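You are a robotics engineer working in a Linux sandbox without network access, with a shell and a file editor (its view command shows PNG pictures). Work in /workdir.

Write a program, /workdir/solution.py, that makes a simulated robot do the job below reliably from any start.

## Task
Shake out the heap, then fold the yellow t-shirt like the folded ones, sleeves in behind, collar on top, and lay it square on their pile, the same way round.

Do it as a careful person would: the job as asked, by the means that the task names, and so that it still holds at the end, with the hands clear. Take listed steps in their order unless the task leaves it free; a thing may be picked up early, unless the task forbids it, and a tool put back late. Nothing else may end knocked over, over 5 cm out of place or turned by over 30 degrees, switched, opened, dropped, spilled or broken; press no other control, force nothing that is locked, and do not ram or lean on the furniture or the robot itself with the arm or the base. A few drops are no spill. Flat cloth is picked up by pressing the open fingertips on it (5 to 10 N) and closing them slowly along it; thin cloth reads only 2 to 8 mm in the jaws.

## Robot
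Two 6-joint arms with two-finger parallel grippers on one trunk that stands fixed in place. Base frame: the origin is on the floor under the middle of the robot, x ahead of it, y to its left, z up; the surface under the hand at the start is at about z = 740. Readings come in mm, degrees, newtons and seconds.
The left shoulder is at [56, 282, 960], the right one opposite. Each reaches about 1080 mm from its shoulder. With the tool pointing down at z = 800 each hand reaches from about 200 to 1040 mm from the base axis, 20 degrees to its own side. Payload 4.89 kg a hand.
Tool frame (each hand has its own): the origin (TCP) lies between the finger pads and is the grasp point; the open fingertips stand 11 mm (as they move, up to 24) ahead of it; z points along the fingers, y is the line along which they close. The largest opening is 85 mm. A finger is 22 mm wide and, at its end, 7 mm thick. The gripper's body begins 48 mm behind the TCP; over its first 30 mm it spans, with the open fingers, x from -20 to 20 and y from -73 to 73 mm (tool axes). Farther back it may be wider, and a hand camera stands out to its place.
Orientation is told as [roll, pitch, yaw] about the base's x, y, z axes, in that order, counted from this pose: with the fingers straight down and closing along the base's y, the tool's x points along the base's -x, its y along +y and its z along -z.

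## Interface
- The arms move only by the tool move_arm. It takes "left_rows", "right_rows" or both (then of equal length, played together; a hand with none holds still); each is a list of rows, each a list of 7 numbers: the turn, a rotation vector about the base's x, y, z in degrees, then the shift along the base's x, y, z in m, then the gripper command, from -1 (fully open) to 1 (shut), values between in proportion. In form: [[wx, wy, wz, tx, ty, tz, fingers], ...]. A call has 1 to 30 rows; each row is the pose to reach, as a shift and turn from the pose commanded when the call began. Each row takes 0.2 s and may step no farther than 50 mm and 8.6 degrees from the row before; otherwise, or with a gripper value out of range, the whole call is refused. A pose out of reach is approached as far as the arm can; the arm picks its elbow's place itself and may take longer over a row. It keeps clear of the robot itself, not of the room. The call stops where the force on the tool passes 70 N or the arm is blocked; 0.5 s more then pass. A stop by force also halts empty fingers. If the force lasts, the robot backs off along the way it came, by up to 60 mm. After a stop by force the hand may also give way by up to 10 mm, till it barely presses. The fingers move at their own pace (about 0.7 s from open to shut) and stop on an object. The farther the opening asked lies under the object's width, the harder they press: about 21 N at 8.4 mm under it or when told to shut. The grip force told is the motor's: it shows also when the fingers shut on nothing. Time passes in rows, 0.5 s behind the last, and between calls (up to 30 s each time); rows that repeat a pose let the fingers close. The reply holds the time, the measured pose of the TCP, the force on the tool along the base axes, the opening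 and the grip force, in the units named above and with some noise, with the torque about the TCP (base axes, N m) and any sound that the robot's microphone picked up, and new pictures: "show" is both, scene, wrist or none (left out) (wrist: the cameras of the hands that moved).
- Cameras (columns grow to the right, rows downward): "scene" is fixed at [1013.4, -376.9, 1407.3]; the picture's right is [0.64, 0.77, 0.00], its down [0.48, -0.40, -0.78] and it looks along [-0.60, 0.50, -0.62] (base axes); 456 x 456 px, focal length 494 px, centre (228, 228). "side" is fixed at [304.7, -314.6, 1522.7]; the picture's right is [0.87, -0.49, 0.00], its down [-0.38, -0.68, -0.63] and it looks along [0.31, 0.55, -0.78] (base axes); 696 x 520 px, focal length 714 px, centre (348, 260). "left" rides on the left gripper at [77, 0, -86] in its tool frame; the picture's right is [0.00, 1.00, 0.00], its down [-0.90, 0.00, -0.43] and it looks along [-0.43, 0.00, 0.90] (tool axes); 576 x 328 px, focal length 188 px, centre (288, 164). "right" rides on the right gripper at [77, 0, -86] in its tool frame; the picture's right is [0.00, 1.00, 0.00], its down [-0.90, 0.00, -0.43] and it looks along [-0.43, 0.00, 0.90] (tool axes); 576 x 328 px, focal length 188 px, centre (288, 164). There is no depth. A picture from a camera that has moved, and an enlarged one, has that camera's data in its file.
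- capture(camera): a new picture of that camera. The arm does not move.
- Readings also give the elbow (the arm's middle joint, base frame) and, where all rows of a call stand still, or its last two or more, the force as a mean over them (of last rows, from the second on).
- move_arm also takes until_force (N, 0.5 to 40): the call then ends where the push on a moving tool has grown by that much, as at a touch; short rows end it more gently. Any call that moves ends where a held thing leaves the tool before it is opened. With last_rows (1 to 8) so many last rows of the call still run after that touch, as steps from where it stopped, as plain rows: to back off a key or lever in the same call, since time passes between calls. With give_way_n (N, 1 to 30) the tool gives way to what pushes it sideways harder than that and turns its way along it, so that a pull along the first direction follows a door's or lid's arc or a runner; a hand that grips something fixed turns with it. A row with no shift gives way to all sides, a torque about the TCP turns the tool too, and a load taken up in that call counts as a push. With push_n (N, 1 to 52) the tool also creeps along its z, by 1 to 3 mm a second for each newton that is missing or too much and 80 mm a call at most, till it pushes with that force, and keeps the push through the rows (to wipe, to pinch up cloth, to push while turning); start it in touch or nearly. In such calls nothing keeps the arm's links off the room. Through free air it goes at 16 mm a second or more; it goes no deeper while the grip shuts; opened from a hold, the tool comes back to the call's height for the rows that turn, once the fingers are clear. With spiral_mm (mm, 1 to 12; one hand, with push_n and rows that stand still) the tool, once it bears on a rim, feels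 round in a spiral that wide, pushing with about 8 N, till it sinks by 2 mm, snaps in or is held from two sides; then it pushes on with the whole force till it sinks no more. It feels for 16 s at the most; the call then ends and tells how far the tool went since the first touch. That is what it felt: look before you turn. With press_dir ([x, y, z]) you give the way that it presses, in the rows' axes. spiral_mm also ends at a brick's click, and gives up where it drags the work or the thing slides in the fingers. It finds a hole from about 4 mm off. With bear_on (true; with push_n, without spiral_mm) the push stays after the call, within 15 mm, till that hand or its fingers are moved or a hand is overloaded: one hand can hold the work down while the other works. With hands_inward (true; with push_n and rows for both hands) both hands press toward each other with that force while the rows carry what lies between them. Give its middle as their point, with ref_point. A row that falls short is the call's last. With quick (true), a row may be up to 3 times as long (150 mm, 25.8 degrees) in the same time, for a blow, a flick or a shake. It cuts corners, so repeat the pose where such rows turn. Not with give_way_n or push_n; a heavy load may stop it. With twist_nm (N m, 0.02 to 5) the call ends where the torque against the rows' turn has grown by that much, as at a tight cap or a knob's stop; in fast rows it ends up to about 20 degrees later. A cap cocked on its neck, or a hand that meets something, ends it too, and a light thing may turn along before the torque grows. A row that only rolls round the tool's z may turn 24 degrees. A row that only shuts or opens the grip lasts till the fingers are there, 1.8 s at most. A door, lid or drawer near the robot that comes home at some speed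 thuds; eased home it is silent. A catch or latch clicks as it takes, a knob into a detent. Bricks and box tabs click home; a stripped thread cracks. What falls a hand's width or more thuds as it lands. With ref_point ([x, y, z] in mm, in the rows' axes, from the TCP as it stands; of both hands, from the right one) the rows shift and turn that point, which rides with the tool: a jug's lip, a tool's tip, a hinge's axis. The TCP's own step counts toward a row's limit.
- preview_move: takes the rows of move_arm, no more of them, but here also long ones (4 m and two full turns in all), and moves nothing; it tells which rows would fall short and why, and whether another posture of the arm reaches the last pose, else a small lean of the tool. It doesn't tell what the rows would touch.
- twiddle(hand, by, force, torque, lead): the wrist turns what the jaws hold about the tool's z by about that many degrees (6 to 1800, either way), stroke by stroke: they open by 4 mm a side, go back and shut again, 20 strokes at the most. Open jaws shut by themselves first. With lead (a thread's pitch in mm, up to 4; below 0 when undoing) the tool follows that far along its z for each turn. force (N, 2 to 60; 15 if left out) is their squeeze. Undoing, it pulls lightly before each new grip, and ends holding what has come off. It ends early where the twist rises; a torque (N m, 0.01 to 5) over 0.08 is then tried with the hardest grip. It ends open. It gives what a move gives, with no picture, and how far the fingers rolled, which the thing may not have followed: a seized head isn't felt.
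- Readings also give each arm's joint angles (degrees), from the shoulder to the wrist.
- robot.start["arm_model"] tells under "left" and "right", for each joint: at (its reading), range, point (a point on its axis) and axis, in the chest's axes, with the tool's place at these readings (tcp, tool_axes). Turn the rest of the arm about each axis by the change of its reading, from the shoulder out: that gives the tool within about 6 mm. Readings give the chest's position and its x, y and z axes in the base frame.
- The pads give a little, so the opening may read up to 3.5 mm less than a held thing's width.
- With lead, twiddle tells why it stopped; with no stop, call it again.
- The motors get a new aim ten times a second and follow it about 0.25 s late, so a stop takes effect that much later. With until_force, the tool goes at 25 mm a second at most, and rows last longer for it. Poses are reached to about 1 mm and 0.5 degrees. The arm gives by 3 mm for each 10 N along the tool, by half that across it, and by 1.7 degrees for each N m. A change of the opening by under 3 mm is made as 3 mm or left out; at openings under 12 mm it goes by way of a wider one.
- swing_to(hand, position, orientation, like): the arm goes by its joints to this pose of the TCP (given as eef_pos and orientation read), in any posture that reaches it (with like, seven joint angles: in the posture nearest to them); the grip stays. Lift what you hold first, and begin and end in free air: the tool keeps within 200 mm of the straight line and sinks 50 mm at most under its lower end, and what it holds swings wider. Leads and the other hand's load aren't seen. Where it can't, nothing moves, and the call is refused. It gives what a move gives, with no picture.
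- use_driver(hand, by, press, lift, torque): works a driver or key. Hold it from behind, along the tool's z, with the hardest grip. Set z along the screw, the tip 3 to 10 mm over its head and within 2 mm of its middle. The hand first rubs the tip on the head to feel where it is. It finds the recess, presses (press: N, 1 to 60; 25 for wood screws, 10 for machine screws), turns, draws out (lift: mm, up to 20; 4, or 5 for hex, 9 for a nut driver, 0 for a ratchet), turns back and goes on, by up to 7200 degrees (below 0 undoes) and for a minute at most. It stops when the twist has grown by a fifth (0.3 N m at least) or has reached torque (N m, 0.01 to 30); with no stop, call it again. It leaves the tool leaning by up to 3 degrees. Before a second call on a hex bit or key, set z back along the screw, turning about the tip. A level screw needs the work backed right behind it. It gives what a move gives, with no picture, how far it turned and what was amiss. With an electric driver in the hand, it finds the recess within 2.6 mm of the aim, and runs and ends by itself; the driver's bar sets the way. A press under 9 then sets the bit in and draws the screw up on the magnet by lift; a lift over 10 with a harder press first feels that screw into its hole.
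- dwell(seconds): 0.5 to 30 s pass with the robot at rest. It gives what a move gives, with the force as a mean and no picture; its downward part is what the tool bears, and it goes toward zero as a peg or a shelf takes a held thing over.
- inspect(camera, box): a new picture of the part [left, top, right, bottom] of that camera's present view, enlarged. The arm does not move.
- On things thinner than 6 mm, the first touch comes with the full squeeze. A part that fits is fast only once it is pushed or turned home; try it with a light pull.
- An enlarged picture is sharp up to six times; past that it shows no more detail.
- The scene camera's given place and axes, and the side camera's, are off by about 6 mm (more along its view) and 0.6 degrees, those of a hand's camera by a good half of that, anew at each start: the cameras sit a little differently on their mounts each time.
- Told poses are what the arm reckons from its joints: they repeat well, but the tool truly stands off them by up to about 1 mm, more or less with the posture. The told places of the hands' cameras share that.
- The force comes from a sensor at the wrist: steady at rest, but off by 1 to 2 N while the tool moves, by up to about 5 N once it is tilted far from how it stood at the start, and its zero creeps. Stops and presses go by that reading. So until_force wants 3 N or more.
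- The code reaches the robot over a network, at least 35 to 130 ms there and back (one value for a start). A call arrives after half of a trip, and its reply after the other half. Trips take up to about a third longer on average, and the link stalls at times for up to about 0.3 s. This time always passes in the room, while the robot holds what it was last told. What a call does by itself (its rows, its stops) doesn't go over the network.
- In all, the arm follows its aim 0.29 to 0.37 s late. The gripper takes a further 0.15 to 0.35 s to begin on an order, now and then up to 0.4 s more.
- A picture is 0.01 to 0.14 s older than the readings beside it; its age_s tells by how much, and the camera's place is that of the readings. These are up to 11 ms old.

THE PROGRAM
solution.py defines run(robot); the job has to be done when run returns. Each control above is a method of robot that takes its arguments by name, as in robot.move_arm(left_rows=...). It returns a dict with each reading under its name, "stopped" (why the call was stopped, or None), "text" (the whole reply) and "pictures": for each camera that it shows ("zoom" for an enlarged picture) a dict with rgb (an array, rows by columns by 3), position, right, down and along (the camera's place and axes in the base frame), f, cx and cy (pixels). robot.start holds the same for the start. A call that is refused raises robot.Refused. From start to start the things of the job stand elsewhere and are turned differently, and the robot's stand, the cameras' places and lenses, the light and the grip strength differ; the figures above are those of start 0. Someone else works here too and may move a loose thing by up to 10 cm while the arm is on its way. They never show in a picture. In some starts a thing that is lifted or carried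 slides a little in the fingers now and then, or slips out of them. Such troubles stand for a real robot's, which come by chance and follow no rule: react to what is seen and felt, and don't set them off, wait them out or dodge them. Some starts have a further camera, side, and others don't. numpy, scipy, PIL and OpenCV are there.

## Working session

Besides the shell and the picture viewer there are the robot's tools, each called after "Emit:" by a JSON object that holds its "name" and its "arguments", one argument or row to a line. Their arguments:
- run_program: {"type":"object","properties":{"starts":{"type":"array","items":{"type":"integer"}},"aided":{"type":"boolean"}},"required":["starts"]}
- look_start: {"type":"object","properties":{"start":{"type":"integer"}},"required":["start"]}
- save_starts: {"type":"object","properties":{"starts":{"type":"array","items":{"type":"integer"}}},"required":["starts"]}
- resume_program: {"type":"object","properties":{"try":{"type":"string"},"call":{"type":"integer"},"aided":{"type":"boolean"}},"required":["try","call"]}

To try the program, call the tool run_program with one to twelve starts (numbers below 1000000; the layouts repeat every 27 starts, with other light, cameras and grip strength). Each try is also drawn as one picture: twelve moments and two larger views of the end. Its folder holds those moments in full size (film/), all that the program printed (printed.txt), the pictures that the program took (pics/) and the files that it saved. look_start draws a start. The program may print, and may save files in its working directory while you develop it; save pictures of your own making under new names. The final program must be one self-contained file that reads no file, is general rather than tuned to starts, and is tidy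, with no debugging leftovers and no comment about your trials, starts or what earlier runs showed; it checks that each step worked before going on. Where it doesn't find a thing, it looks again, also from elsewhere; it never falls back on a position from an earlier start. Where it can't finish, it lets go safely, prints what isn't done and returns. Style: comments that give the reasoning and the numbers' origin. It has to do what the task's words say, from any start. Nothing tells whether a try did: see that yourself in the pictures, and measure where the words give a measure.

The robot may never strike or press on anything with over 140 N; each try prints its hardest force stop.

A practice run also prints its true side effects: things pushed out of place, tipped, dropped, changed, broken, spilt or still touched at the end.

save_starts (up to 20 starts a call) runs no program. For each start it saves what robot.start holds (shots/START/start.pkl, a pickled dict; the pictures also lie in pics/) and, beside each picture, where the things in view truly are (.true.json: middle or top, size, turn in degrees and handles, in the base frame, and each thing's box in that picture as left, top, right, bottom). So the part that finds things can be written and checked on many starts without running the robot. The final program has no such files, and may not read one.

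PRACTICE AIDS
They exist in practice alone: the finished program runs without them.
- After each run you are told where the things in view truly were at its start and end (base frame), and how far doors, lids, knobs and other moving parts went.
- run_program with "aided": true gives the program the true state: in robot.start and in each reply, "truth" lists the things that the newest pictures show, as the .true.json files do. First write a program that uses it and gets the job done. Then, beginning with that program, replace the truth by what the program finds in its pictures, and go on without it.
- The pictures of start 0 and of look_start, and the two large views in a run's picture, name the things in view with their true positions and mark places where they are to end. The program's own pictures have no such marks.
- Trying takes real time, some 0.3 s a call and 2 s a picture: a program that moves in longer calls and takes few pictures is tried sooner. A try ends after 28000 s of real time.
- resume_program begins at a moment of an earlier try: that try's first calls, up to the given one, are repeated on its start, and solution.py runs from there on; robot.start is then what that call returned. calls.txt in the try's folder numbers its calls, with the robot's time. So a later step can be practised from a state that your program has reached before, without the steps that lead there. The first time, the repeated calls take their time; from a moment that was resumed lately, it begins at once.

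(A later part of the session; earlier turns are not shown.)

View /workdir/dev/o.png

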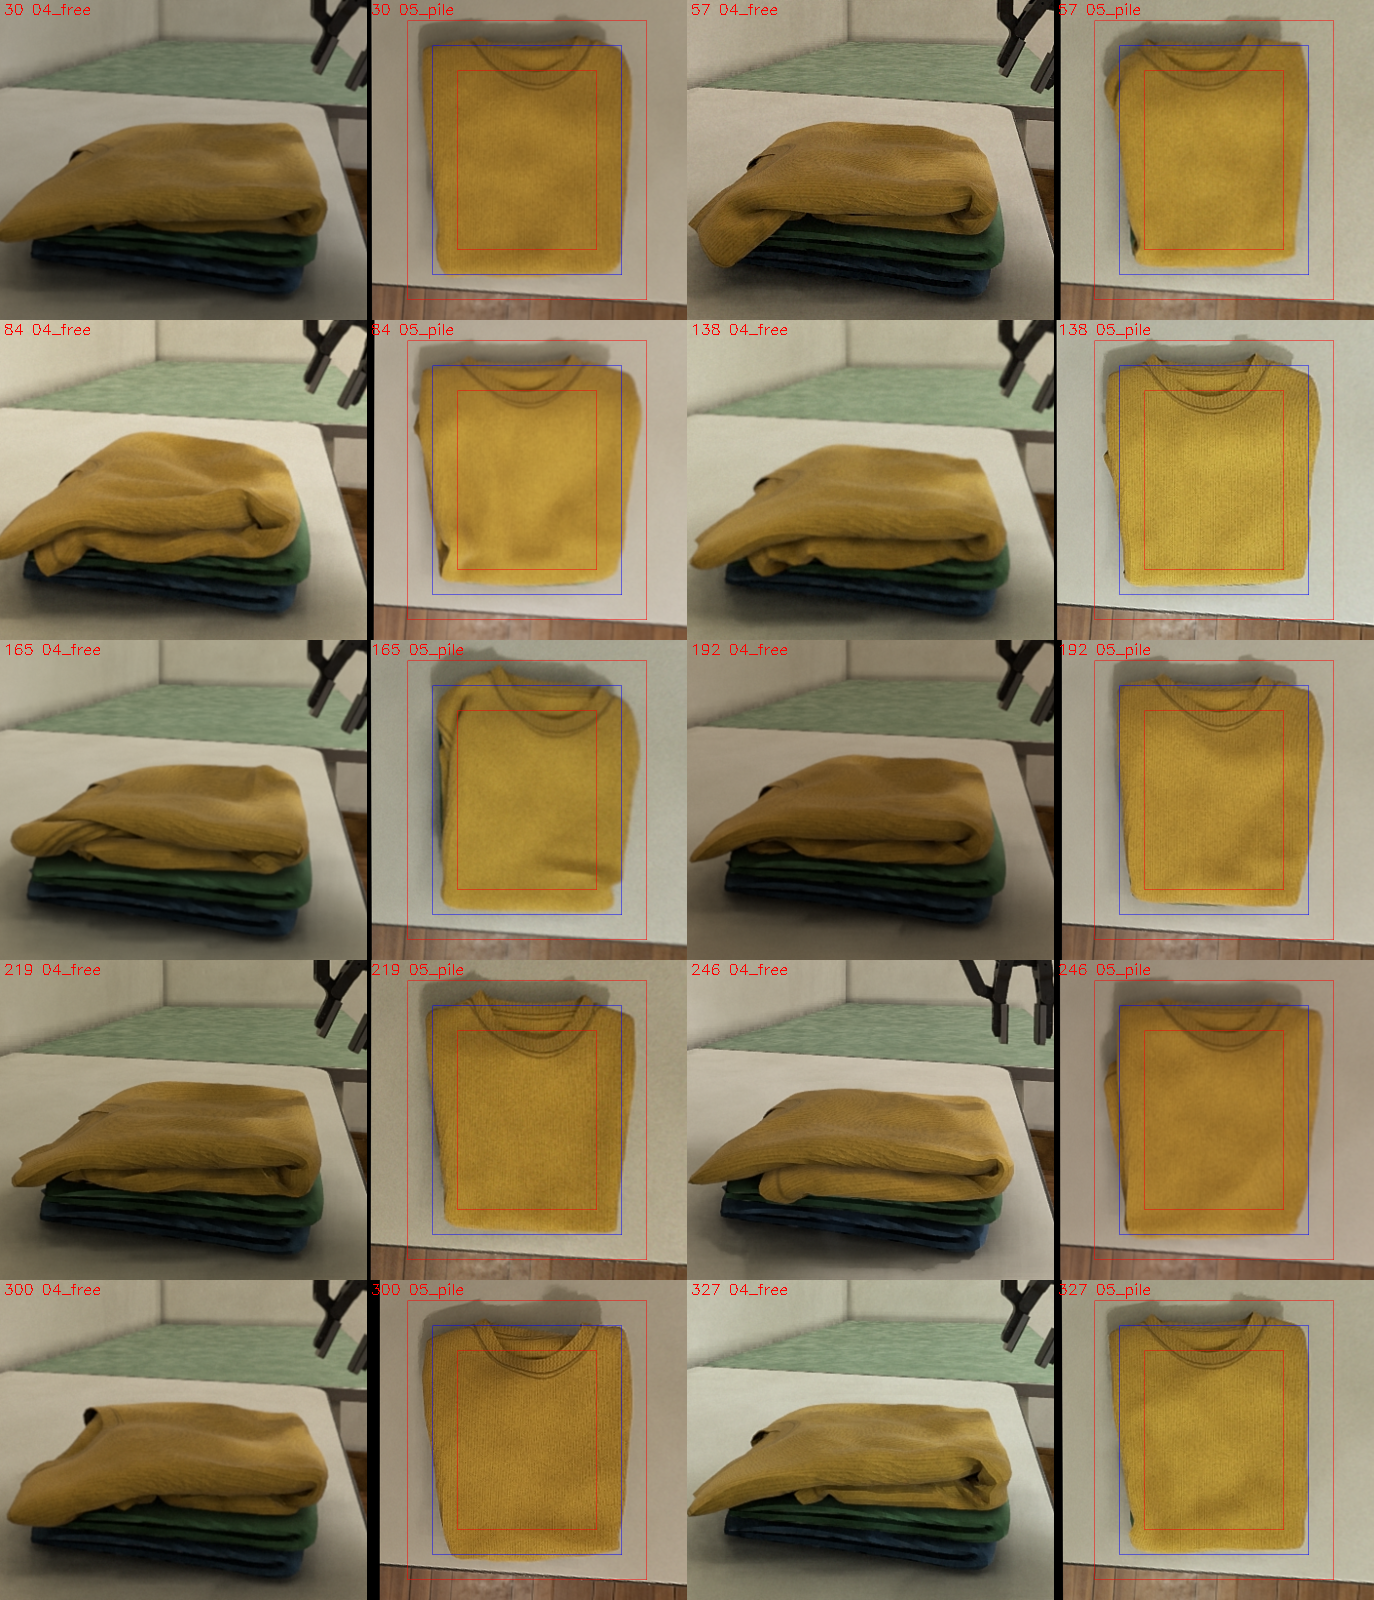

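```bash
cd /workdir; wc -l dev/src/*; cat dev/src/a_base.py
```

```text
  198 dev/src/a_base.py
  219 dev/src/b_vision.py
  260 dev/src/c_job.py
   16 dev/src/t1.py
   14 dev/src/t2.py
   76 dev/src/t3.py
  121 dev/src/t4.py
   52 dev/src/t5.py
   59 dev/src/t6.py
  113 dev/src/z_dbg.py
 1128 total
"""Folds the yellow t-shirt and lays it on the pile of folded ones.

Lengths are mm, angles degrees, forces N. Each garment has its own frame: v runs towards its collar,
u to the right of that.
"""
from collections import namedtuple

import cv2
import numpy as np
from scipy.optimize import least_squares
from scipy.spatial import cKDTree
from scipy.spatial.transform import Rotation

UP = np.array([0., 0., 1.])
HANDS = ('left', 'right')
OPEN = 85.              # the jaws' largest opening
TABLE_TOLD = 740.       # the height given for the top; a touch measures it


class Trouble(Exception):
    """A step did not work and cannot be put right."""


# ---------------------------------------------------------------- geometry

def wrap(angle):
    return (angle + 180.) % 360. - 180.


def turn(axis, angle):
    return Rotation.from_rotvec(np.radians(angle) * np.asarray(axis) / np.linalg.norm(axis)).as_matrix()


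def down(yaw):
    """Tool axes with the fingers down. They close across the heading yaw; the camera trails behind."""
    return turn(UP, yaw) @ np.diag([-1., 1., -1.])


def heading(vector):
    return np.degrees(np.arctan2(vector[1], vector[0]))


class Frame:
    """A place on the table, with v along the heading yaw."""

    def __init__(self, origin, yaw):
        self.origin = np.array([origin[0], origin[1], 0.])
        self.yaw = wrap(yaw)
        self.v = turn(UP, yaw)[:, 0]
        self.u = np.cross(self.v, UP)

    def __call__(self, u, v, z=0.):
        return self.origin + u * self.u + v * self.v + z * UP

    def local(self, points):
        return (np.asarray(points)[..., :2] - self.origin[:2]) @ np.stack([self.u[:2], self.v[:2]], 1)

    def world(self, points):
        return self.origin[:2] + np.asarray(points) @ np.stack([self.u[:2], self.v[:2]])

    def moved(self, u=0., v=0., yaw=0.):
        return Frame(self(u, v), self.yaw + yaw)


# ---------------------------------------------------------------- arms

# tip is the point midway between the fingertips, since it is they that meet the table and the cloth.
Pose = namedtuple('Pose', 'tip axes gap')

# From the arm model: each arm turns about an upright axis here, and its wrist lies 134 mm inboard of it.
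ARM_BASE = {'left': np.array([60., 420., 960.]), 'right': np.array([60., -420., 960.])}
WRIST_ASIDE = {'left': -134., 'right': 134.}
ARM_LENGTH = 803.       # upper arm and forearm make 817; the rest keeps the elbow from locking


def overhang(gap):
    """How far the fingertips stand ahead of the TCP: 11 when open, 24 when shut, on links 57 long."""
    return np.sqrt(57.15 ** 2 - (gap / 2 - 5) ** 2) - 32.9


def tcp(pose):
    return pose.tip - overhang(pose.gap) * pose.axes[:, 2]


def shortfall(hand, pose):
    """By how much the arm is too short for the pose; below zero it reaches."""
    along = pose.axes[:, 2]
    wrist = tcp(pose) - 242. * along - ARM_BASE[hand]       # the last two axes cross 242 behind the TCP
    swing = np.radians(heading(wrist)) - np.arcsin(WRIST_ASIDE[hand] / max(np.hypot(*wrist[:2]), 135.))
    ahead = np.array([np.cos(swing), np.sin(swing), 0.])
    link = np.cross(along, np.cross(UP, ahead))
    forearm_end = wrist - 100. * link / np.linalg.norm(link)    # and the forearm ends 100 from there
    return np.hypot(forearm_end @ ahead, forearm_end[2]) - ARM_LENGTH


def within_reach(hand, pose):
    """The pose, drawn back towards the arm's base as far as it has to be."""
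    inward = Frame(pose.tip, heading(ARM_BASE[hand] - pose.tip)).v
    for _ in range(100):
        if shortfall(hand, pose) <= 0:
            break
        pose = pose._replace(tip=pose.tip + 5 * inward)
    return pose


class Arms:
    """Plays paths of poses as rows, and keeps track of the commanded pose that rows count from."""

    def __init__(self, robot):
        self.robot = robot
        self.reading = robot.start
        self.aim = {}
        for hand in HANDS:
            holding = self.reading[hand + '_finger_force'] > 2
            self.aim[hand] = self.measured(hand, 0. if holding else min(self.gap(hand), OPEN))

    def gap(self, hand):
        return self.reading[hand + '_finger_gap']

    def force(self, hand):
        return np.array(self.reading[hand + '_ft_force'])

    def measured(self, hand, gap=None):
        gap = self.aim[hand].gap if gap is None else gap
        axes = Rotation.from_euler('xyz', self.reading[hand + '_orientation'], degrees=True).as_matrix() @ down(0)
        return Pose(np.array(self.reading[hand + '_eef_pos']) + overhang(gap) * axes[:, 2], axes, gap)

    def shifted(self, hand, by=0., gap=None):
        aim = self.aim[hand]
        return Pose(aim.tip + by, aim.axes, aim.gap if gap is None else gap)

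    def move(self, ways, step=44., **options):
        """Takes the hands through their lists of poses, in step with each other and at most step a row.

        Returns whether they got to the end.
        """
        at = {hand: self.aim[hand] for hand in ways}
        rows = []
        for index in range(max(len(way) for way in ways.values())):
            to = {hand: way[min(index, len(way) - 1)] for hand, way in ways.items()}
            turns = {hand: Rotation.from_matrix(to[hand].axes @ at[hand].axes.T).as_rotvec() for hand in ways}
            count = max(max(np.linalg.norm(to[hand].tip - at[hand].tip) / step,
                            np.linalg.norm(tcp(to[hand]) - tcp(at[hand])) / 47.,
                            np.degrees(np.linalg.norm(turns[hand])) / 8.4, 1.) for hand in ways)
            for part in np.linspace(0, 1, int(np.ceil(count - 1e-6)) + 1)[1:]:
                rows.append({hand: Pose(at[hand].tip + part * (to[hand].tip - at[hand].tip),
                                        Rotation.from_rotvec(part * turns[hand]).as_matrix() @ at[hand].axes,
                                        at[hand].gap + part * (to[hand].gap - at[hand].gap)) for hand in ways})
            at = to
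        return all(self._play(rows[first:first + 30], options) for first in range(0, len(rows), 30))

    def _play(self, rows, options):
        call = {}
        for hand in rows[0]:
            aim = self.aim[hand]
            call[hand + '_rows'] = [
                [*Rotation.from_matrix(row[hand].axes @ aim.axes.T).as_rotvec(degrees=True).tolist(),
                 *((tcp(row[hand]) - tcp(aim)) / 1000).tolist(),
                 float(np.clip(1 - 2 * row[hand].gap / OPEN, -1, 1))] for row in rows]
        self.reading = self.robot.move_arm(**call, **options)
        arrived = not self.reading['stopped']
        for hand, goal in rows[-1].items():
            here = self.measured(hand, goal.gap)
            miss = np.linalg.norm(here.tip - goal.tip)
            if 'push_n' not in options and miss > 8:
                arrived = False
            # After a stop or a push the commanded pose is where the tool got to. High above the table
            # nothing bends the arm, so the reading also clears what error has gathered in the aim.
            free = here.tip[2] > TABLE_TOLD + 150
            self.aim[hand] = here if free or not arrived or 'push_n' in options else goal
        return arrived

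    def go(self, ways, step=44., **options):
        if not self.move(ways, step, **options):
            raise Trouble('an arm did not get where it was sent: %s' % (self.reading['stopped'] or 'out of reach'))

    def travel(self, goals, height):
        """Moves the hands to their goals through free air, at this height or above."""
        ways = {}
        for hand, goal in goals.items():
            aim = self.aim[hand]
            level = max(height, min(aim.tip[2], goal.tip[2]))
            start, end = (np.r_[tip[:2], max(tip[2], level)] for tip in (aim.tip, goal.tip))
            # The last joint has its ends behind the hand, so a wide turn goes by way of the heading ahead.
            yaws = [heading(np.cross(axes[:, 1], UP)) for axes in (aim.axes, goal.axes)]
            halfway = Rotation.from_matrix([aim.axes, goal.axes]).mean().as_matrix()
            if abs(yaws[0] - yaws[1]) > 120:
                halfway = down(np.mean(yaws))
            way = [Pose(start, aim.axes, aim.gap), Pose((start + end) / 2, halfway, goal.gap),
                   Pose(end, goal.axes, goal.gap)]
            ways[hand] = [within_reach(hand, pose) for pose in way] + [goal]
        self.go(ways)

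    def touch(self, hand, depth, force=4.):
        """Lowers the hand by at most depth till it bears on something; returns the fingertips' height."""
        if self.move({hand: [self.shifted(hand, -depth * UP)]}, step=4., until_force=force):
            raise Trouble('the fingers met nothing where a surface was expected')
        return self.aim[hand].tip[2]
```

```bash
cd /workdir; cat dev/src/b_vision.py
```

```text
# ---------------------------------------------------------------- seeing

def mirrored(half):
    return np.array(half + [(-u, v) for u, v in half[::-1]], float)


# Outlines as seen from above, right half, measured in pictures. The open shirt counts from the middle of
# its hem: hem corner, armpit, the cuff's two ends, shoulder seam, collar point, back of the neck.
SHIRT = mirrored([(166.5, 0), (166.5, 263), (203, 250), (260, 338), (145, 408), (53, 450), (25, 436)])
# A folded one counts from its middle: corner of the fold, shoulder, collar point, back of the neck.
FOLDED = mirrored([(40, -110), (76, -105), (84, -95), (89, 0), (90, 86), (62, 98), (48, 109), (20, 101)])


def colours(picture):
    rgb = cv2.GaussianBlur(picture['rgb'].astype('f4'), (0, 0), 0.8) + 4.    # the offset calms dark grain
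    return rgb[..., 0], rgb[..., 1], rgb[..., 2]


def yellowness(picture):
    """Above zero on the shirt. Ratios of colours keep in light and shade."""
    r, g, b = colours(picture)
    # The shirt scores about 0.43, the pale top and the wooden floor under 0.15; green has less red.
    return np.minimum((g - b) / g - np.abs(r - g) / r - 0.26, (r - g) / r + 0.02)


def coolness(picture):
    """Above zero on the folded shirt that tops the pile: red is its weakest colour, by about 0.3."""
    r, g, b = colours(picture)
    return np.minimum((g - r) / g - 0.16, (g - b) / g - 0.05)


def on_level(picture, pixels, z):
    """Where the rays through these pixels meet the height z."""
    rays = (np.array(picture['along'])
            + np.outer(pixels[:, 0] - picture['cx'], picture['right']) / picture['f']
            + np.outer(pixels[:, 1] - picture['cy'], picture['down']) / picture['f'])
    eye = np.array(picture['position'])
    return eye[:2] + rays[:, :2] * ((z - eye[2]) / np.minimum(rays[:, 2:], -0.05))


def clear_view(picture, wrist=True):
    """The pixels that show the room. A hand's own fingers come up to 0.14 focal lengths below the centre."""
    clear = np.zeros(picture['rgb'].shape[:2], bool)
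    clear[1:-1, 1:-1] = True
    if wrist:
        clear[int(picture['cy'] + 0.14 * picture['f']):] = False
    return clear


# edge and pixels hold the patch's true outline, on the table and in the picture; whole tells that nothing hides any part of it.
Patch = namedtuple('Patch', 'middle area edge pixels whole')


def patches(picture, score, clear, z, least=4000.):
    """The patches where score is above zero, as they would lie at height z, the largest first."""
    fine = 3        # outlines are traced at a third of a pixel
    mask = cv2.resize(score, None, fx=fine, fy=fine, interpolation=cv2.INTER_LINEAR) > 0
    clear = cv2.resize(clear.astype('u1'), None, fx=fine, fy=fine, interpolation=cv2.INTER_NEAREST)
    # Specks go; and as blurred rim pixels fail the colour test, the rest grows by two thirds of a pixel.
    mask = cv2.dilate(cv2.erode(mask.astype('u1'), np.ones((7, 7), 'u1')), np.ones((11, 11), 'u1')) & clear
    inner = cv2.erode(clear, np.ones((7, 7), 'u1'))
    found = []
    for contour in cv2.findContours(mask, cv2.RETR_EXTERNAL, cv2.CHAIN_APPROX_NONE)[0]:
        traced = contour[::2, 0]
        pixels = (traced + 0.5) / fine
        points = on_level(picture, pixels, z)
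        moments = cv2.moments(points.astype('f4'))
        if moments['m00'] > least:
            true = inner[traced[:, 1], traced[:, 0]] > 0
            middle = np.array([moments['m10'], moments['m01']]) / moments['m00']
            found.append(Patch(middle, moments['m00'], points[true], pixels[true], bool(true.all())))
    return sorted(found, key=lambda patch: -patch.area)


def along_outline(outline):
    """Points every 2 mm along a polygon, and its normals there."""
    points, normals = [], []
    for start, end in zip(outline, np.roll(outline, -1, 0)):
        length = np.linalg.norm(end - start)
        parts = np.arange(0, length, 2.) / length
        points.append(start + np.outer(parts, end - start))
        normals.append(np.tile([end[1] - start[1], start[0] - end[0]], (len(parts), 1)) / length)
    return np.concatenate(points), np.concatenate(normals)


# share is the part of the seen edge that lies on the outline, cover the part of the outline that is seen.
Fit = namedtuple('Fit', 'frame share cover error')


def fit_outline(edge, outline, guesses, near=8.):
    """Shifts and turns the outline onto the edge points, from each guess, and returns the best."""
    points, normals = along_outline(outline)
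    tree = cKDTree(points)
    some = edge[::max(1, len(edge) // 300)]
    fits = []
    for frame in guesses:
        for scale in np.geomspace(80, 4, 16):       # far points count less and less
            seen = frame.local(some)
            distance, index = tree.query(seen)
            normal = normals[index]
            weight = 1 / (1 + (distance / scale) ** 2)
            slopes = np.c_[normal, (seen[:, 0] * normal[:, 1] - seen[:, 1] * normal[:, 0]) / 100] * weight[:, None]
            gaps = np.sum((seen - points[index]) * normal, 1) * weight
            du, dv, dturn = np.linalg.solve(slopes.T @ slopes + 0.5 * np.eye(3), slopes.T @ gaps)
            frame = frame.moved(du, dv, np.degrees(dturn / 100))
        seen = frame.local(edge)
        distance = tree.query(seen)[0]
        fits.append(Fit(frame, np.mean(distance < near), np.mean(cKDTree(seen).query(points)[0] < near),
                        np.mean(np.minimum(distance, 2 * near))))
    return min(fits, key=lambda fit: fit.error)


def fit_anyhow(patch, outline):
    """Fits the outline to the patch whichever way round it lies."""
    middle = cv2.moments(outline.astype('f4'))
    back = -middle['m01'] / middle['m00']
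    return fit_outline(patch.edge, outline, [Frame(patch.middle, yaw).moved(v=back) for yaw in range(0, 360, 30)])


def remounted(picture, mount):
    """The picture's data for a camera that sits off by mount: a shift and a turn in its own axes."""
    axes = np.array([picture['right'], picture['down'], picture['along']]).T
    right, down_, along = (axes @ Rotation.from_rotvec(mount[3:], degrees=True).as_matrix()).T
    return dict(picture, position=picture['position'] + axes @ mount[:3], right=right, down=down_, along=along)


def fit_mount(views, frame, z):
    """Finds the camera's mount with which all views, pairs of picture and pixels, show one and the same shirt.

    Returns the mount and the mean distance of the seen edges from the shirt's outline.
    """
    points, normals = along_outline(SHIRT)
    tree = cKDTree(points)
    likely = np.array([4., 4., 6., 0.4, 0.4, 0.4])      # how far off a hand's camera is said to be

    def gaps(x):
        edge = np.concatenate([on_level(remounted(picture, x[3:]), pixels[::2], z) for picture, pixels in views])
        seen = frame.moved(*x[:3]).local(edge)
        index = tree.query(seen)[1]
        return np.sum((seen - points[index]) * normals[index], 1)

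    # Neighbouring edge points err together, so each counts as if it were unsure by 6 mm.
    x = least_squares(lambda x: np.r_[gaps(x) / 6., x[3:] / likely], np.zeros(9), loss='soft_l1',
                      x_scale=np.r_[1., 1., 0.2, likely], max_nfev=40).x
    return x[3:], np.abs(gaps(x)).mean()


# The outline of a partly folded shirt, in a frame along its middle line that starts at its straight end.
# widths are those at the straight end and at the collar's; bulge is the most that sticks out of its sides.
Shape = namedtuple('Shape', 'frame length widths bulge')


def straight_side(points):
    """The line u = a + b v through the points, little swayed by a few that stick out."""
    slopes = np.c_[np.ones(len(points)), points[:, 1]]
    line = np.array([np.median(points[:, 0]), 0.])
    for scale in (20., 10., 5., 3., 3.):
        weight = 1 / (1 + ((points[:, 0] - slopes @ line) / scale) ** 2)
        line = np.linalg.lstsq(slopes * weight[:, None], points[:, 0] * weight, rcond=None)[0]
    return line


def sides(seen, low, high):
    """The leftmost and the rightmost of the edge points seen, in slices of 8 mm from v = low to high."""
    slices = [seen[np.abs(seen[:, 1] - v) < 4] for v in np.arange(low, high, 8.)]
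    slices = [part for part in slices if len(part)]
    if len(slices) < 4:
        raise Trouble('the shirt has lost its shape')
    return (np.array([part[part[:, 0].argmin()] for part in slices]),
            np.array([part[part[:, 0].argmax()] for part in slices]))


def measure_shape(patch, yaw):
    """Measures a shirt with its sides folded in, whose collar points roughly along yaw."""
    frame = Frame(patch.middle, yaw)
    for _ in range(4):
        seen = frame.local(patch.edge)
        # The corners are rounded and the shoulders slope, so the sides are taken between them.
        left, right = sides(seen, seen[:, 1].min() + 20, seen[:, 1].max() - 35)
        offset, slope = (straight_side(left) + straight_side(right)) / 2
        frame = frame.moved(u=offset, yaw=-np.degrees(np.arctan(slope)))
    seen = frame.local(patch.edge)
    end = seen[(np.abs(seen[:, 0]) < 65) & (seen[:, 1] < 0), 1]
    frame = frame.moved(v=np.median(end) if len(end) else seen[:, 1].min())
    seen = frame.local(patch.edge)
    length = seen[:, 1].max()
    left, right = sides(seen, 20, length - 35)
    half = (straight_side(right) - straight_side(left)) / 2
    bulge = np.max(np.abs(seen[:, 0]) - half[0] - half[1] * seen[:, 1])
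    return Shape(frame, length, 2 * (half[0] + half[1] * np.array([20, length - 35])), bulge)


def in_picture(picture, points, z):
    """The pixels at which these points, at height z, appear."""
    rays = np.concatenate([points, np.full(points.shape[:-1] + (1,), z)], -1) - picture['position']
    depth = np.maximum(rays @ picture['along'], 1.)
    return np.stack([picture['cx'] + picture['f'] * (rays @ picture['right']) / depth,
                     picture['cy'] + picture['f'] * (rays @ picture['down']) / depth], -1)


def front_edge(picture, near, z):
    """The table's edge within 150 of the frame near, as a frame with v onto the table; None if not seen."""
    us, vs = np.arange(-200., 201., 5.), np.arange(-150., 151.)
    pixels = in_picture(picture, near.world(np.stack(np.meshgrid(us, vs), -1)), z).astype('f4') - 0.5
    blue = cv2.remap(colours(picture)[2], pixels, None, cv2.INTER_LINEAR)
    clear = cv2.remap(clear_view(picture).astype('f4'), pixels, None, cv2.INTER_LINEAR) > 0.99
    # The pale top has about three times the blue of the wooden floor.
    rise = np.where(clear[8:] & clear[:-8], (blue[8:] - blue[:-8]) / (blue.max() + 1), 0.)
    strong = rise.max(0) > 0.15
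    if strong.sum() < 25:
        return None
    rows = rise.argmax(0)
    points = np.c_[vs[rows + 4], us][strong]
    offset, slope = straight_side(points)
    if np.sum(np.abs(points[:, 0] - offset - slope * points[:, 1]) < 4) < 25:
        return None
    return near.moved(v=offset, yaw=np.degrees(np.arctan(slope)))
```

```bash
cd /workdir; cat dev/src/c_job.py
```

```text
# ---------------------------------------------------------------- the job

PARK = Pose(np.array([430., 330., 950.]), down(0), OPEN)    # the left hand, out of the right camera's way
SURVEY = [(550., -100.), (650., -450.), (450., 200.), (400., -500.)]    # these views cover all within reach

FOLD_AT_HEM = 82.       # half the folded width; the hem's half is narrower so that it hides under the other
FOLD_AT_COLLAR = 93.
HEM_SHORT = 24.         # the hem stops this far short of the collar points, behind the shoulders
GRIP_APART = 66.        # the folded shirt is held this far to either side of its middle
GRIP_DEPTH = 28.


class Job:
    def __init__(self, robot):
        self.robot = robot
        self.arms = Arms(robot)
        self.mount = np.zeros(6)
        self.table = TABLE_TOLD
        self.pile_top = TABLE_TOLD + 42.    # two shirts, until a touch tells

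    # ------------------------------------------------------------ looking

    def picture(self):
        return remounted(self.robot.capture(camera='right')['pictures']['right'], self.mount)

    def look(self, spot, yaw, height):
        """Pictures the spot with the right hand's camera from this far above the table."""
        # The camera trails 77 behind the TCP and 97 above the open fingertips. The view clear of the
        # fingers runs from 0.29 heights behind it to 0.65 ahead.
        tip = Frame(spot, yaw)(0, 77 - 0.17 * height, self.table + height - 97)
        goal = within_reach('right', Pose(tip, down(yaw), OPEN))
        self.arms.travel({'left': PARK, 'right': goal}, self.table + 120)
        return self.picture()

    def find(self, score, z, areas, spot, yaw, height):
        """Looks for a patch of a colour and size till all of it is in view: at spot, if given, then all round."""
        def fitting(picture):
            return [patch for patch in patches(picture, score(picture), clear_view(picture), z)
                    if (areas[0] if patch.whole else 0) < patch.area < areas[1]
                    and np.linalg.norm(patch.middle) < 1250]

        spots = [spot]
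        if spot is None:
            found = [patch for hand in HANDS for patch in fitting(self.robot.start['pictures'][hand])]
            spots = [patch.middle for patch in sorted(found, key=lambda patch: np.linalg.norm(patch.middle))[:2]]
        best = None, None
        for spot in spots + SURVEY:
            for higher in range(0, 561 - height, 70):
                picture = self.look(spot, yaw, height + higher)
                found = fitting(picture)
                if not found:
                    break
                patch = min(found, key=lambda patch: np.linalg.norm(patch.middle - spot[:2]) / patch.area)
                if patch.whole:
                    return picture, patch
                spot, best = patch.middle, (picture, patch)
            if best[1] and best[1].area > areas[0]:
                break
        return best

    def see_shirt(self, spot, yaw, height, thick=2.):
        picture, patch = self.find(yellowness, self.table + thick, (15e3, 25e4), spot, yaw, height)
        if patch is None:
            raise Trouble('the yellow t-shirt is nowhere to be seen')
        return picture, patch

    def see_pile(self, spot, yaw):
        picture, patch = self.find(coolness, self.pile_top - 7, (25e3, 5e4), spot, yaw, 380)
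        fit = patch and fit_anyhow(patch, FOLDED)
        if not fit or fit.share < 0.8:
            raise Trouble('the pile of folded shirts is nowhere to be seen')
        note('pile', fit)
        return fit.frame

    def see_open_shirt(self, guess=None):
        for _ in range(3):
            spot, yaw = (None, 0.) if guess is None else (guess(0, 225), wrap(2 * guess.yaw) / 2)
            patch = self.see_shirt(spot, yaw, 540)[1]
            fit = fit_anyhow(patch, SHIRT)
            note('shirt', fit, patch.whole)
            guess = fit.frame
            if patch.whole:
                break
        return fit

    def calibrate(self, shirt):
        """The open shirt, seen from three sides and two heights, shows how the camera sits on its mount."""
        views = []
        for yaw, height in ((0, 540), (90, 400), (-90, 400)):
            picture = self.look(shirt(0, 225), shirt.yaw + yaw, height)
            found = patches(picture, yellowness(picture), clear_view(picture), self.table + 2)
            views += [(picture, patch.pixels) for patch in found[:1]]
        mount, error = fit_mount(views, shirt, self.table + 2)
        note('mount', mount, error)
        if len(views) == 3 and error < 2.5:
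            self.mount = mount

    # ------------------------------------------------------------ handling cloth

    def pinch(self, grips, gap=40.):
        """Takes up the cloth's edge. grips gives each hand the pose at which its shut fingers are to end and
        the way from there to the edge: one finger stays on the cloth while the other sweeps the edge to it.
        """
        def poses(gaps, lift=0.):
            return {hand: [Pose(pose.tip + outward * now / 2 + lift * UP, pose.axes, now) for now in gaps]
                    for hand, (pose, outward) in grips.items()}

        self.arms.travel({hand: way[0] for hand, way in poses([gap], 50).items()}, self.table + 70)
        self.arms.go(poses([gap], 6), step=20)
        self.arms.go(poses([gap] * 3 + list(np.linspace(gap, 0, 8)[1:]) + [0, 0], 6), push_n=6, press_dir=[0, 0, -1])
        return all(self.arms.gap(hand) > 1.8 for hand in grips)

    def fold_side(self, shirt, side, drag=0.):
        """Folds the side and sleeve over the back; side is -1 for the left and 1 for the right."""
        axes = down(shirt.yaw)
        spots = {'right': (138., 25.), 'left': (218., 328.)}
        ends = {'right': 2 * FOLD_AT_HEM - 138 + 8, 'left': 2 * FOLD_AT_COLLAR - 218 + 22}
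        if not self.pinch({hand: (Pose(shirt(side * u, v, self.table), axes, 0), side * shirt.u)
                           for hand, (u, v) in spots.items()}):
            raise Trouble('the fingers did not get hold of the cloth')
        if drag:
            self.arms.go({hand: [Pose(shirt(side * (u + far), v, self.table + 8), axes, 0) for far in (0, drag)]
                          for hand, (u, v) in spots.items()}, step=25)
            shirt = shirt.moved(u=side * drag)
        ways = {}
        for hand, (u, v) in spots.items():
            middle, half = (u + ends[hand]) / 2, (u - ends[hand]) / 2
            ways[hand] = [Pose(shirt(side * (middle + half * np.cos(np.pi * part)), v,
                                     self.table + 3 + 0.75 * half * np.sin(np.pi * part) + 12 * part),
                               turn(shirt.v, -side * 40 * part) @ axes, 0) for part in np.linspace(0, 1, 15)[1:]]
        self.arms.go(ways)
        self.release({hand: -30 * side * shirt.u + 18 * UP for hand in HANDS})
        return shirt

    def release(self, away, gap=22.):
        """Opens the fingers a little and draws them off the cloth, first by away, then upward."""
        arms = self.arms
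        arms.go({hand: [arms.shifted(hand, gap=gap)] * 4
                 + [arms.shifted(hand, by, gap), arms.shifted(hand, 1.3 * by + 45 * UP, gap)]
                 for hand, by in away.items()}, step=14)

    def fold_hem(self, strip):
        frame = strip.frame
        axes = {'left': down(frame.yaw - 90), 'right': down(frame.yaw + 90)}
        across = {'left': -60., 'right': 60.}
        start = 24.
        end = strip.length - HEM_SHORT - start - 22
        if not self.pinch({hand: (Pose(frame(across[hand], start, self.table + 3), axes[hand], 0), -frame.v)
                           for hand in HANDS}):
            raise Trouble('the fingers did not get hold of the cloth')
        drag = 0.
        while max(shortfall(hand, Pose(frame(across[hand], end + 35 - drag, self.table + 25), axes[hand], 0))
                  for hand in HANDS) > 0 and drag < 120:
            drag += 5
        note('hem drag', drag)
        if drag:
            self.arms.go({hand: [Pose(frame(across[hand], start - far, self.table + 12), axes[hand], 0)
                                 for far in (0, drag)] for hand in HANDS}, step=25)
            frame = frame.moved(v=-drag)
        middle, half = (start + end) / 2, (end - start) / 2
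        self.arms.go({hand: [Pose(frame(across[hand], middle - half * np.cos(np.pi * part),
                                        self.table + 3 + 0.65 * half * np.sin(np.pi * part) + 22 * part), axes[hand], 0)
                             for part in np.linspace(0, 1, 23)[1:]] for hand in HANDS})
        self.release({hand: 30 * frame.v + 2 * UP for hand in HANDS}, 24)
        return frame

    def slide(self, start, end, yaw, by, top, force):
        """Presses the open fingers of the right hand on a thing and slides it over the table, turning it by so much."""
        arms = self.arms
        arms.travel({'right': Pose(np.r_[start[:2], top + 15], down(yaw), OPEN)}, top + 50)
        level = arms.touch('right', 45, force)
        arms.go({'right': [Pose(np.r_[(start + part * (end - start))[:2], level], down(yaw + part * by), OPEN)
                           for part in np.linspace(0, 1, 2 + int(abs(by) / 8.3))[1:]]}, step=10)
        arms.go({'right': [arms.shifted('right', 50 * UP)]}, step=25)
        return level

    @staticmethod
    def hold(hand, frame, u, v, z, lean=42., tip=0., gap=0.):
        """The pose of a hand that holds the fold at (u, v, z); tip turns the hanging cloth towards lying."""
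        axes = down(frame.yaw - 90)
        if hand == 'right':
            return Pose(frame(u, v, z), turn(frame.u, tip) @ axes, gap)
        axes = turn(frame.v, -lean) @ axes
        axes = turn(axes[:, 2], tip) @ axes
        return Pose(frame(u, v, z) - 11 * axes[:, 0], axes, gap)

    def laying(self, pile):
        way = [(140, 218, 10), (135, 190, 20), (50, 135, 30), (-40, 60, 45), (-86, 12, 58)]
        return {hand: [self.hold(hand, pile, side * GRIP_APART, v, self.pile_top + z, 56, tip) for v, z, tip in way]
                for hand, side in zip(HANDS, (-1, 1))}

    def carry(self, bundle, pile):
        frame = bundle.frame.moved(yaw=180)
        sides_ = dict(zip(HANDS, (-GRIP_APART, GRIP_APART)))
        if not self.pinch({hand: (self.hold(hand, frame, u, -GRIP_DEPTH, self.table + 12), frame.v)
                           for hand, u in sides_.items()}, 55):
            raise Trouble('the fingers did not get hold of the cloth')
        self.arms.go({hand: [self.hold(hand, frame, u, -GRIP_DEPTH - 152 * (1 - np.cos(angle)),
                                       self.table + 6 + 250 * np.sin(angle))
                             for angle in np.linspace(0, np.pi / 2, 12)[1:]] for hand, u in sides_.items()})
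        ways = self.laying(pile)
        self.arms.go({hand: way[:1] for hand, way in ways.items()}, step=30)
        peek(self, 'hang', pile(0, 140, 900))
        self.arms.go({hand: way[1:] for hand, way in ways.items()}, step=20)
        peek(self, 'laid', pile(0, 0, 800))
        self.release({hand: -45 * pile.v + 5 * UP for hand in HANDS}, 24)

    def see_shape(self, spot, yaw, height, thick, view):
        shape = measure_shape(self.see_shirt(spot, view, height, thick)[1], yaw)
        note('shape', shape)
        return shape

    def do(self):
        shirt = self.see_open_shirt().frame
        self.calibrate(shirt)
        pile = self.see_pile(None, 0.)
        shirt = self.see_open_shirt(shirt).frame
        drag = 0.
        while shortfall('left', Pose(shirt(240 - drag, 328, self.table), down(shirt.yaw), 40)) > 0:
            drag += 5
        shirt = self.fold_side(shirt, -1, drag)
        self.see_shirt(shirt(0, 225), shirt.yaw, 540)
        peek(self, 'side1', shirt(0, 225, 750), 520)
        shirt = self.fold_side(shirt, 1)
        strip = self.see_shape(shirt(0, 225), shirt.yaw, 380, 6, shirt.yaw + 90)
        peek(self, 'strip', shirt(0, 225, 750), 300)
        frame = self.fold_hem(strip)
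        bundle = self.see_shape(frame(0, 335), frame.yaw, 340, 10, frame.yaw)
        peek(self, 'bundle', frame(0, 335, 750), 300)
        middle = bundle.frame(0, 105)
        goal = middle - 50 * bundle.frame.v + 20 * bundle.frame.u
        self.slide(middle, goal, bundle.frame.yaw, -180, self.table + 15, 4)
        home = pile = self.see_pile(pile.origin, pile.yaw - 90)
        near = 0.
        towards = Frame(pile.origin, heading(ARM_BASE['left'] - pile.origin)).v
        while max(shortfall('left', pose) for pose in self.laying(Frame(pile.origin + near * towards, pile.yaw))['left']) > 0:
            near += 5
        note('near', near)
        if near:
            note('top', self.slide(pile.origin, pile.origin + (near + 10) * towards, pile.yaw - 90, 0, self.pile_top, 8))
            pile = self.see_pile(pile.origin + near * towards, pile.yaw - 90)
        bundle = self.see_shape(goal, bundle.frame.yaw - 175, 340, 10, bundle.frame.yaw - 90)
        peek(self, 'twisted', goal + 750 * UP, 300)
        self.carry(bundle, pile)
        laid = self.see_shape(pile.origin, pile.yaw, 380, self.pile_top + 10 - self.table, pile.yaw - 90)
        peek(self, 'pile', pile(0, 0, 790), 300)
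        if near > 20:
            self.slide(pile.origin, home.origin, pile.yaw - 90, 0, self.pile_top + 20, 8)
            laid = self.see_shape(home.origin, pile.yaw, 380, self.pile_top + 10 - self.table, pile.yaw - 90)
            peek(self, 'home', home(0, 0, 790), 300)


def run(robot):
    job = Job(robot)
    try:
        job.do()
    except (Trouble, robot.Refused) as trouble:
        print('Not done:', trouble)
```

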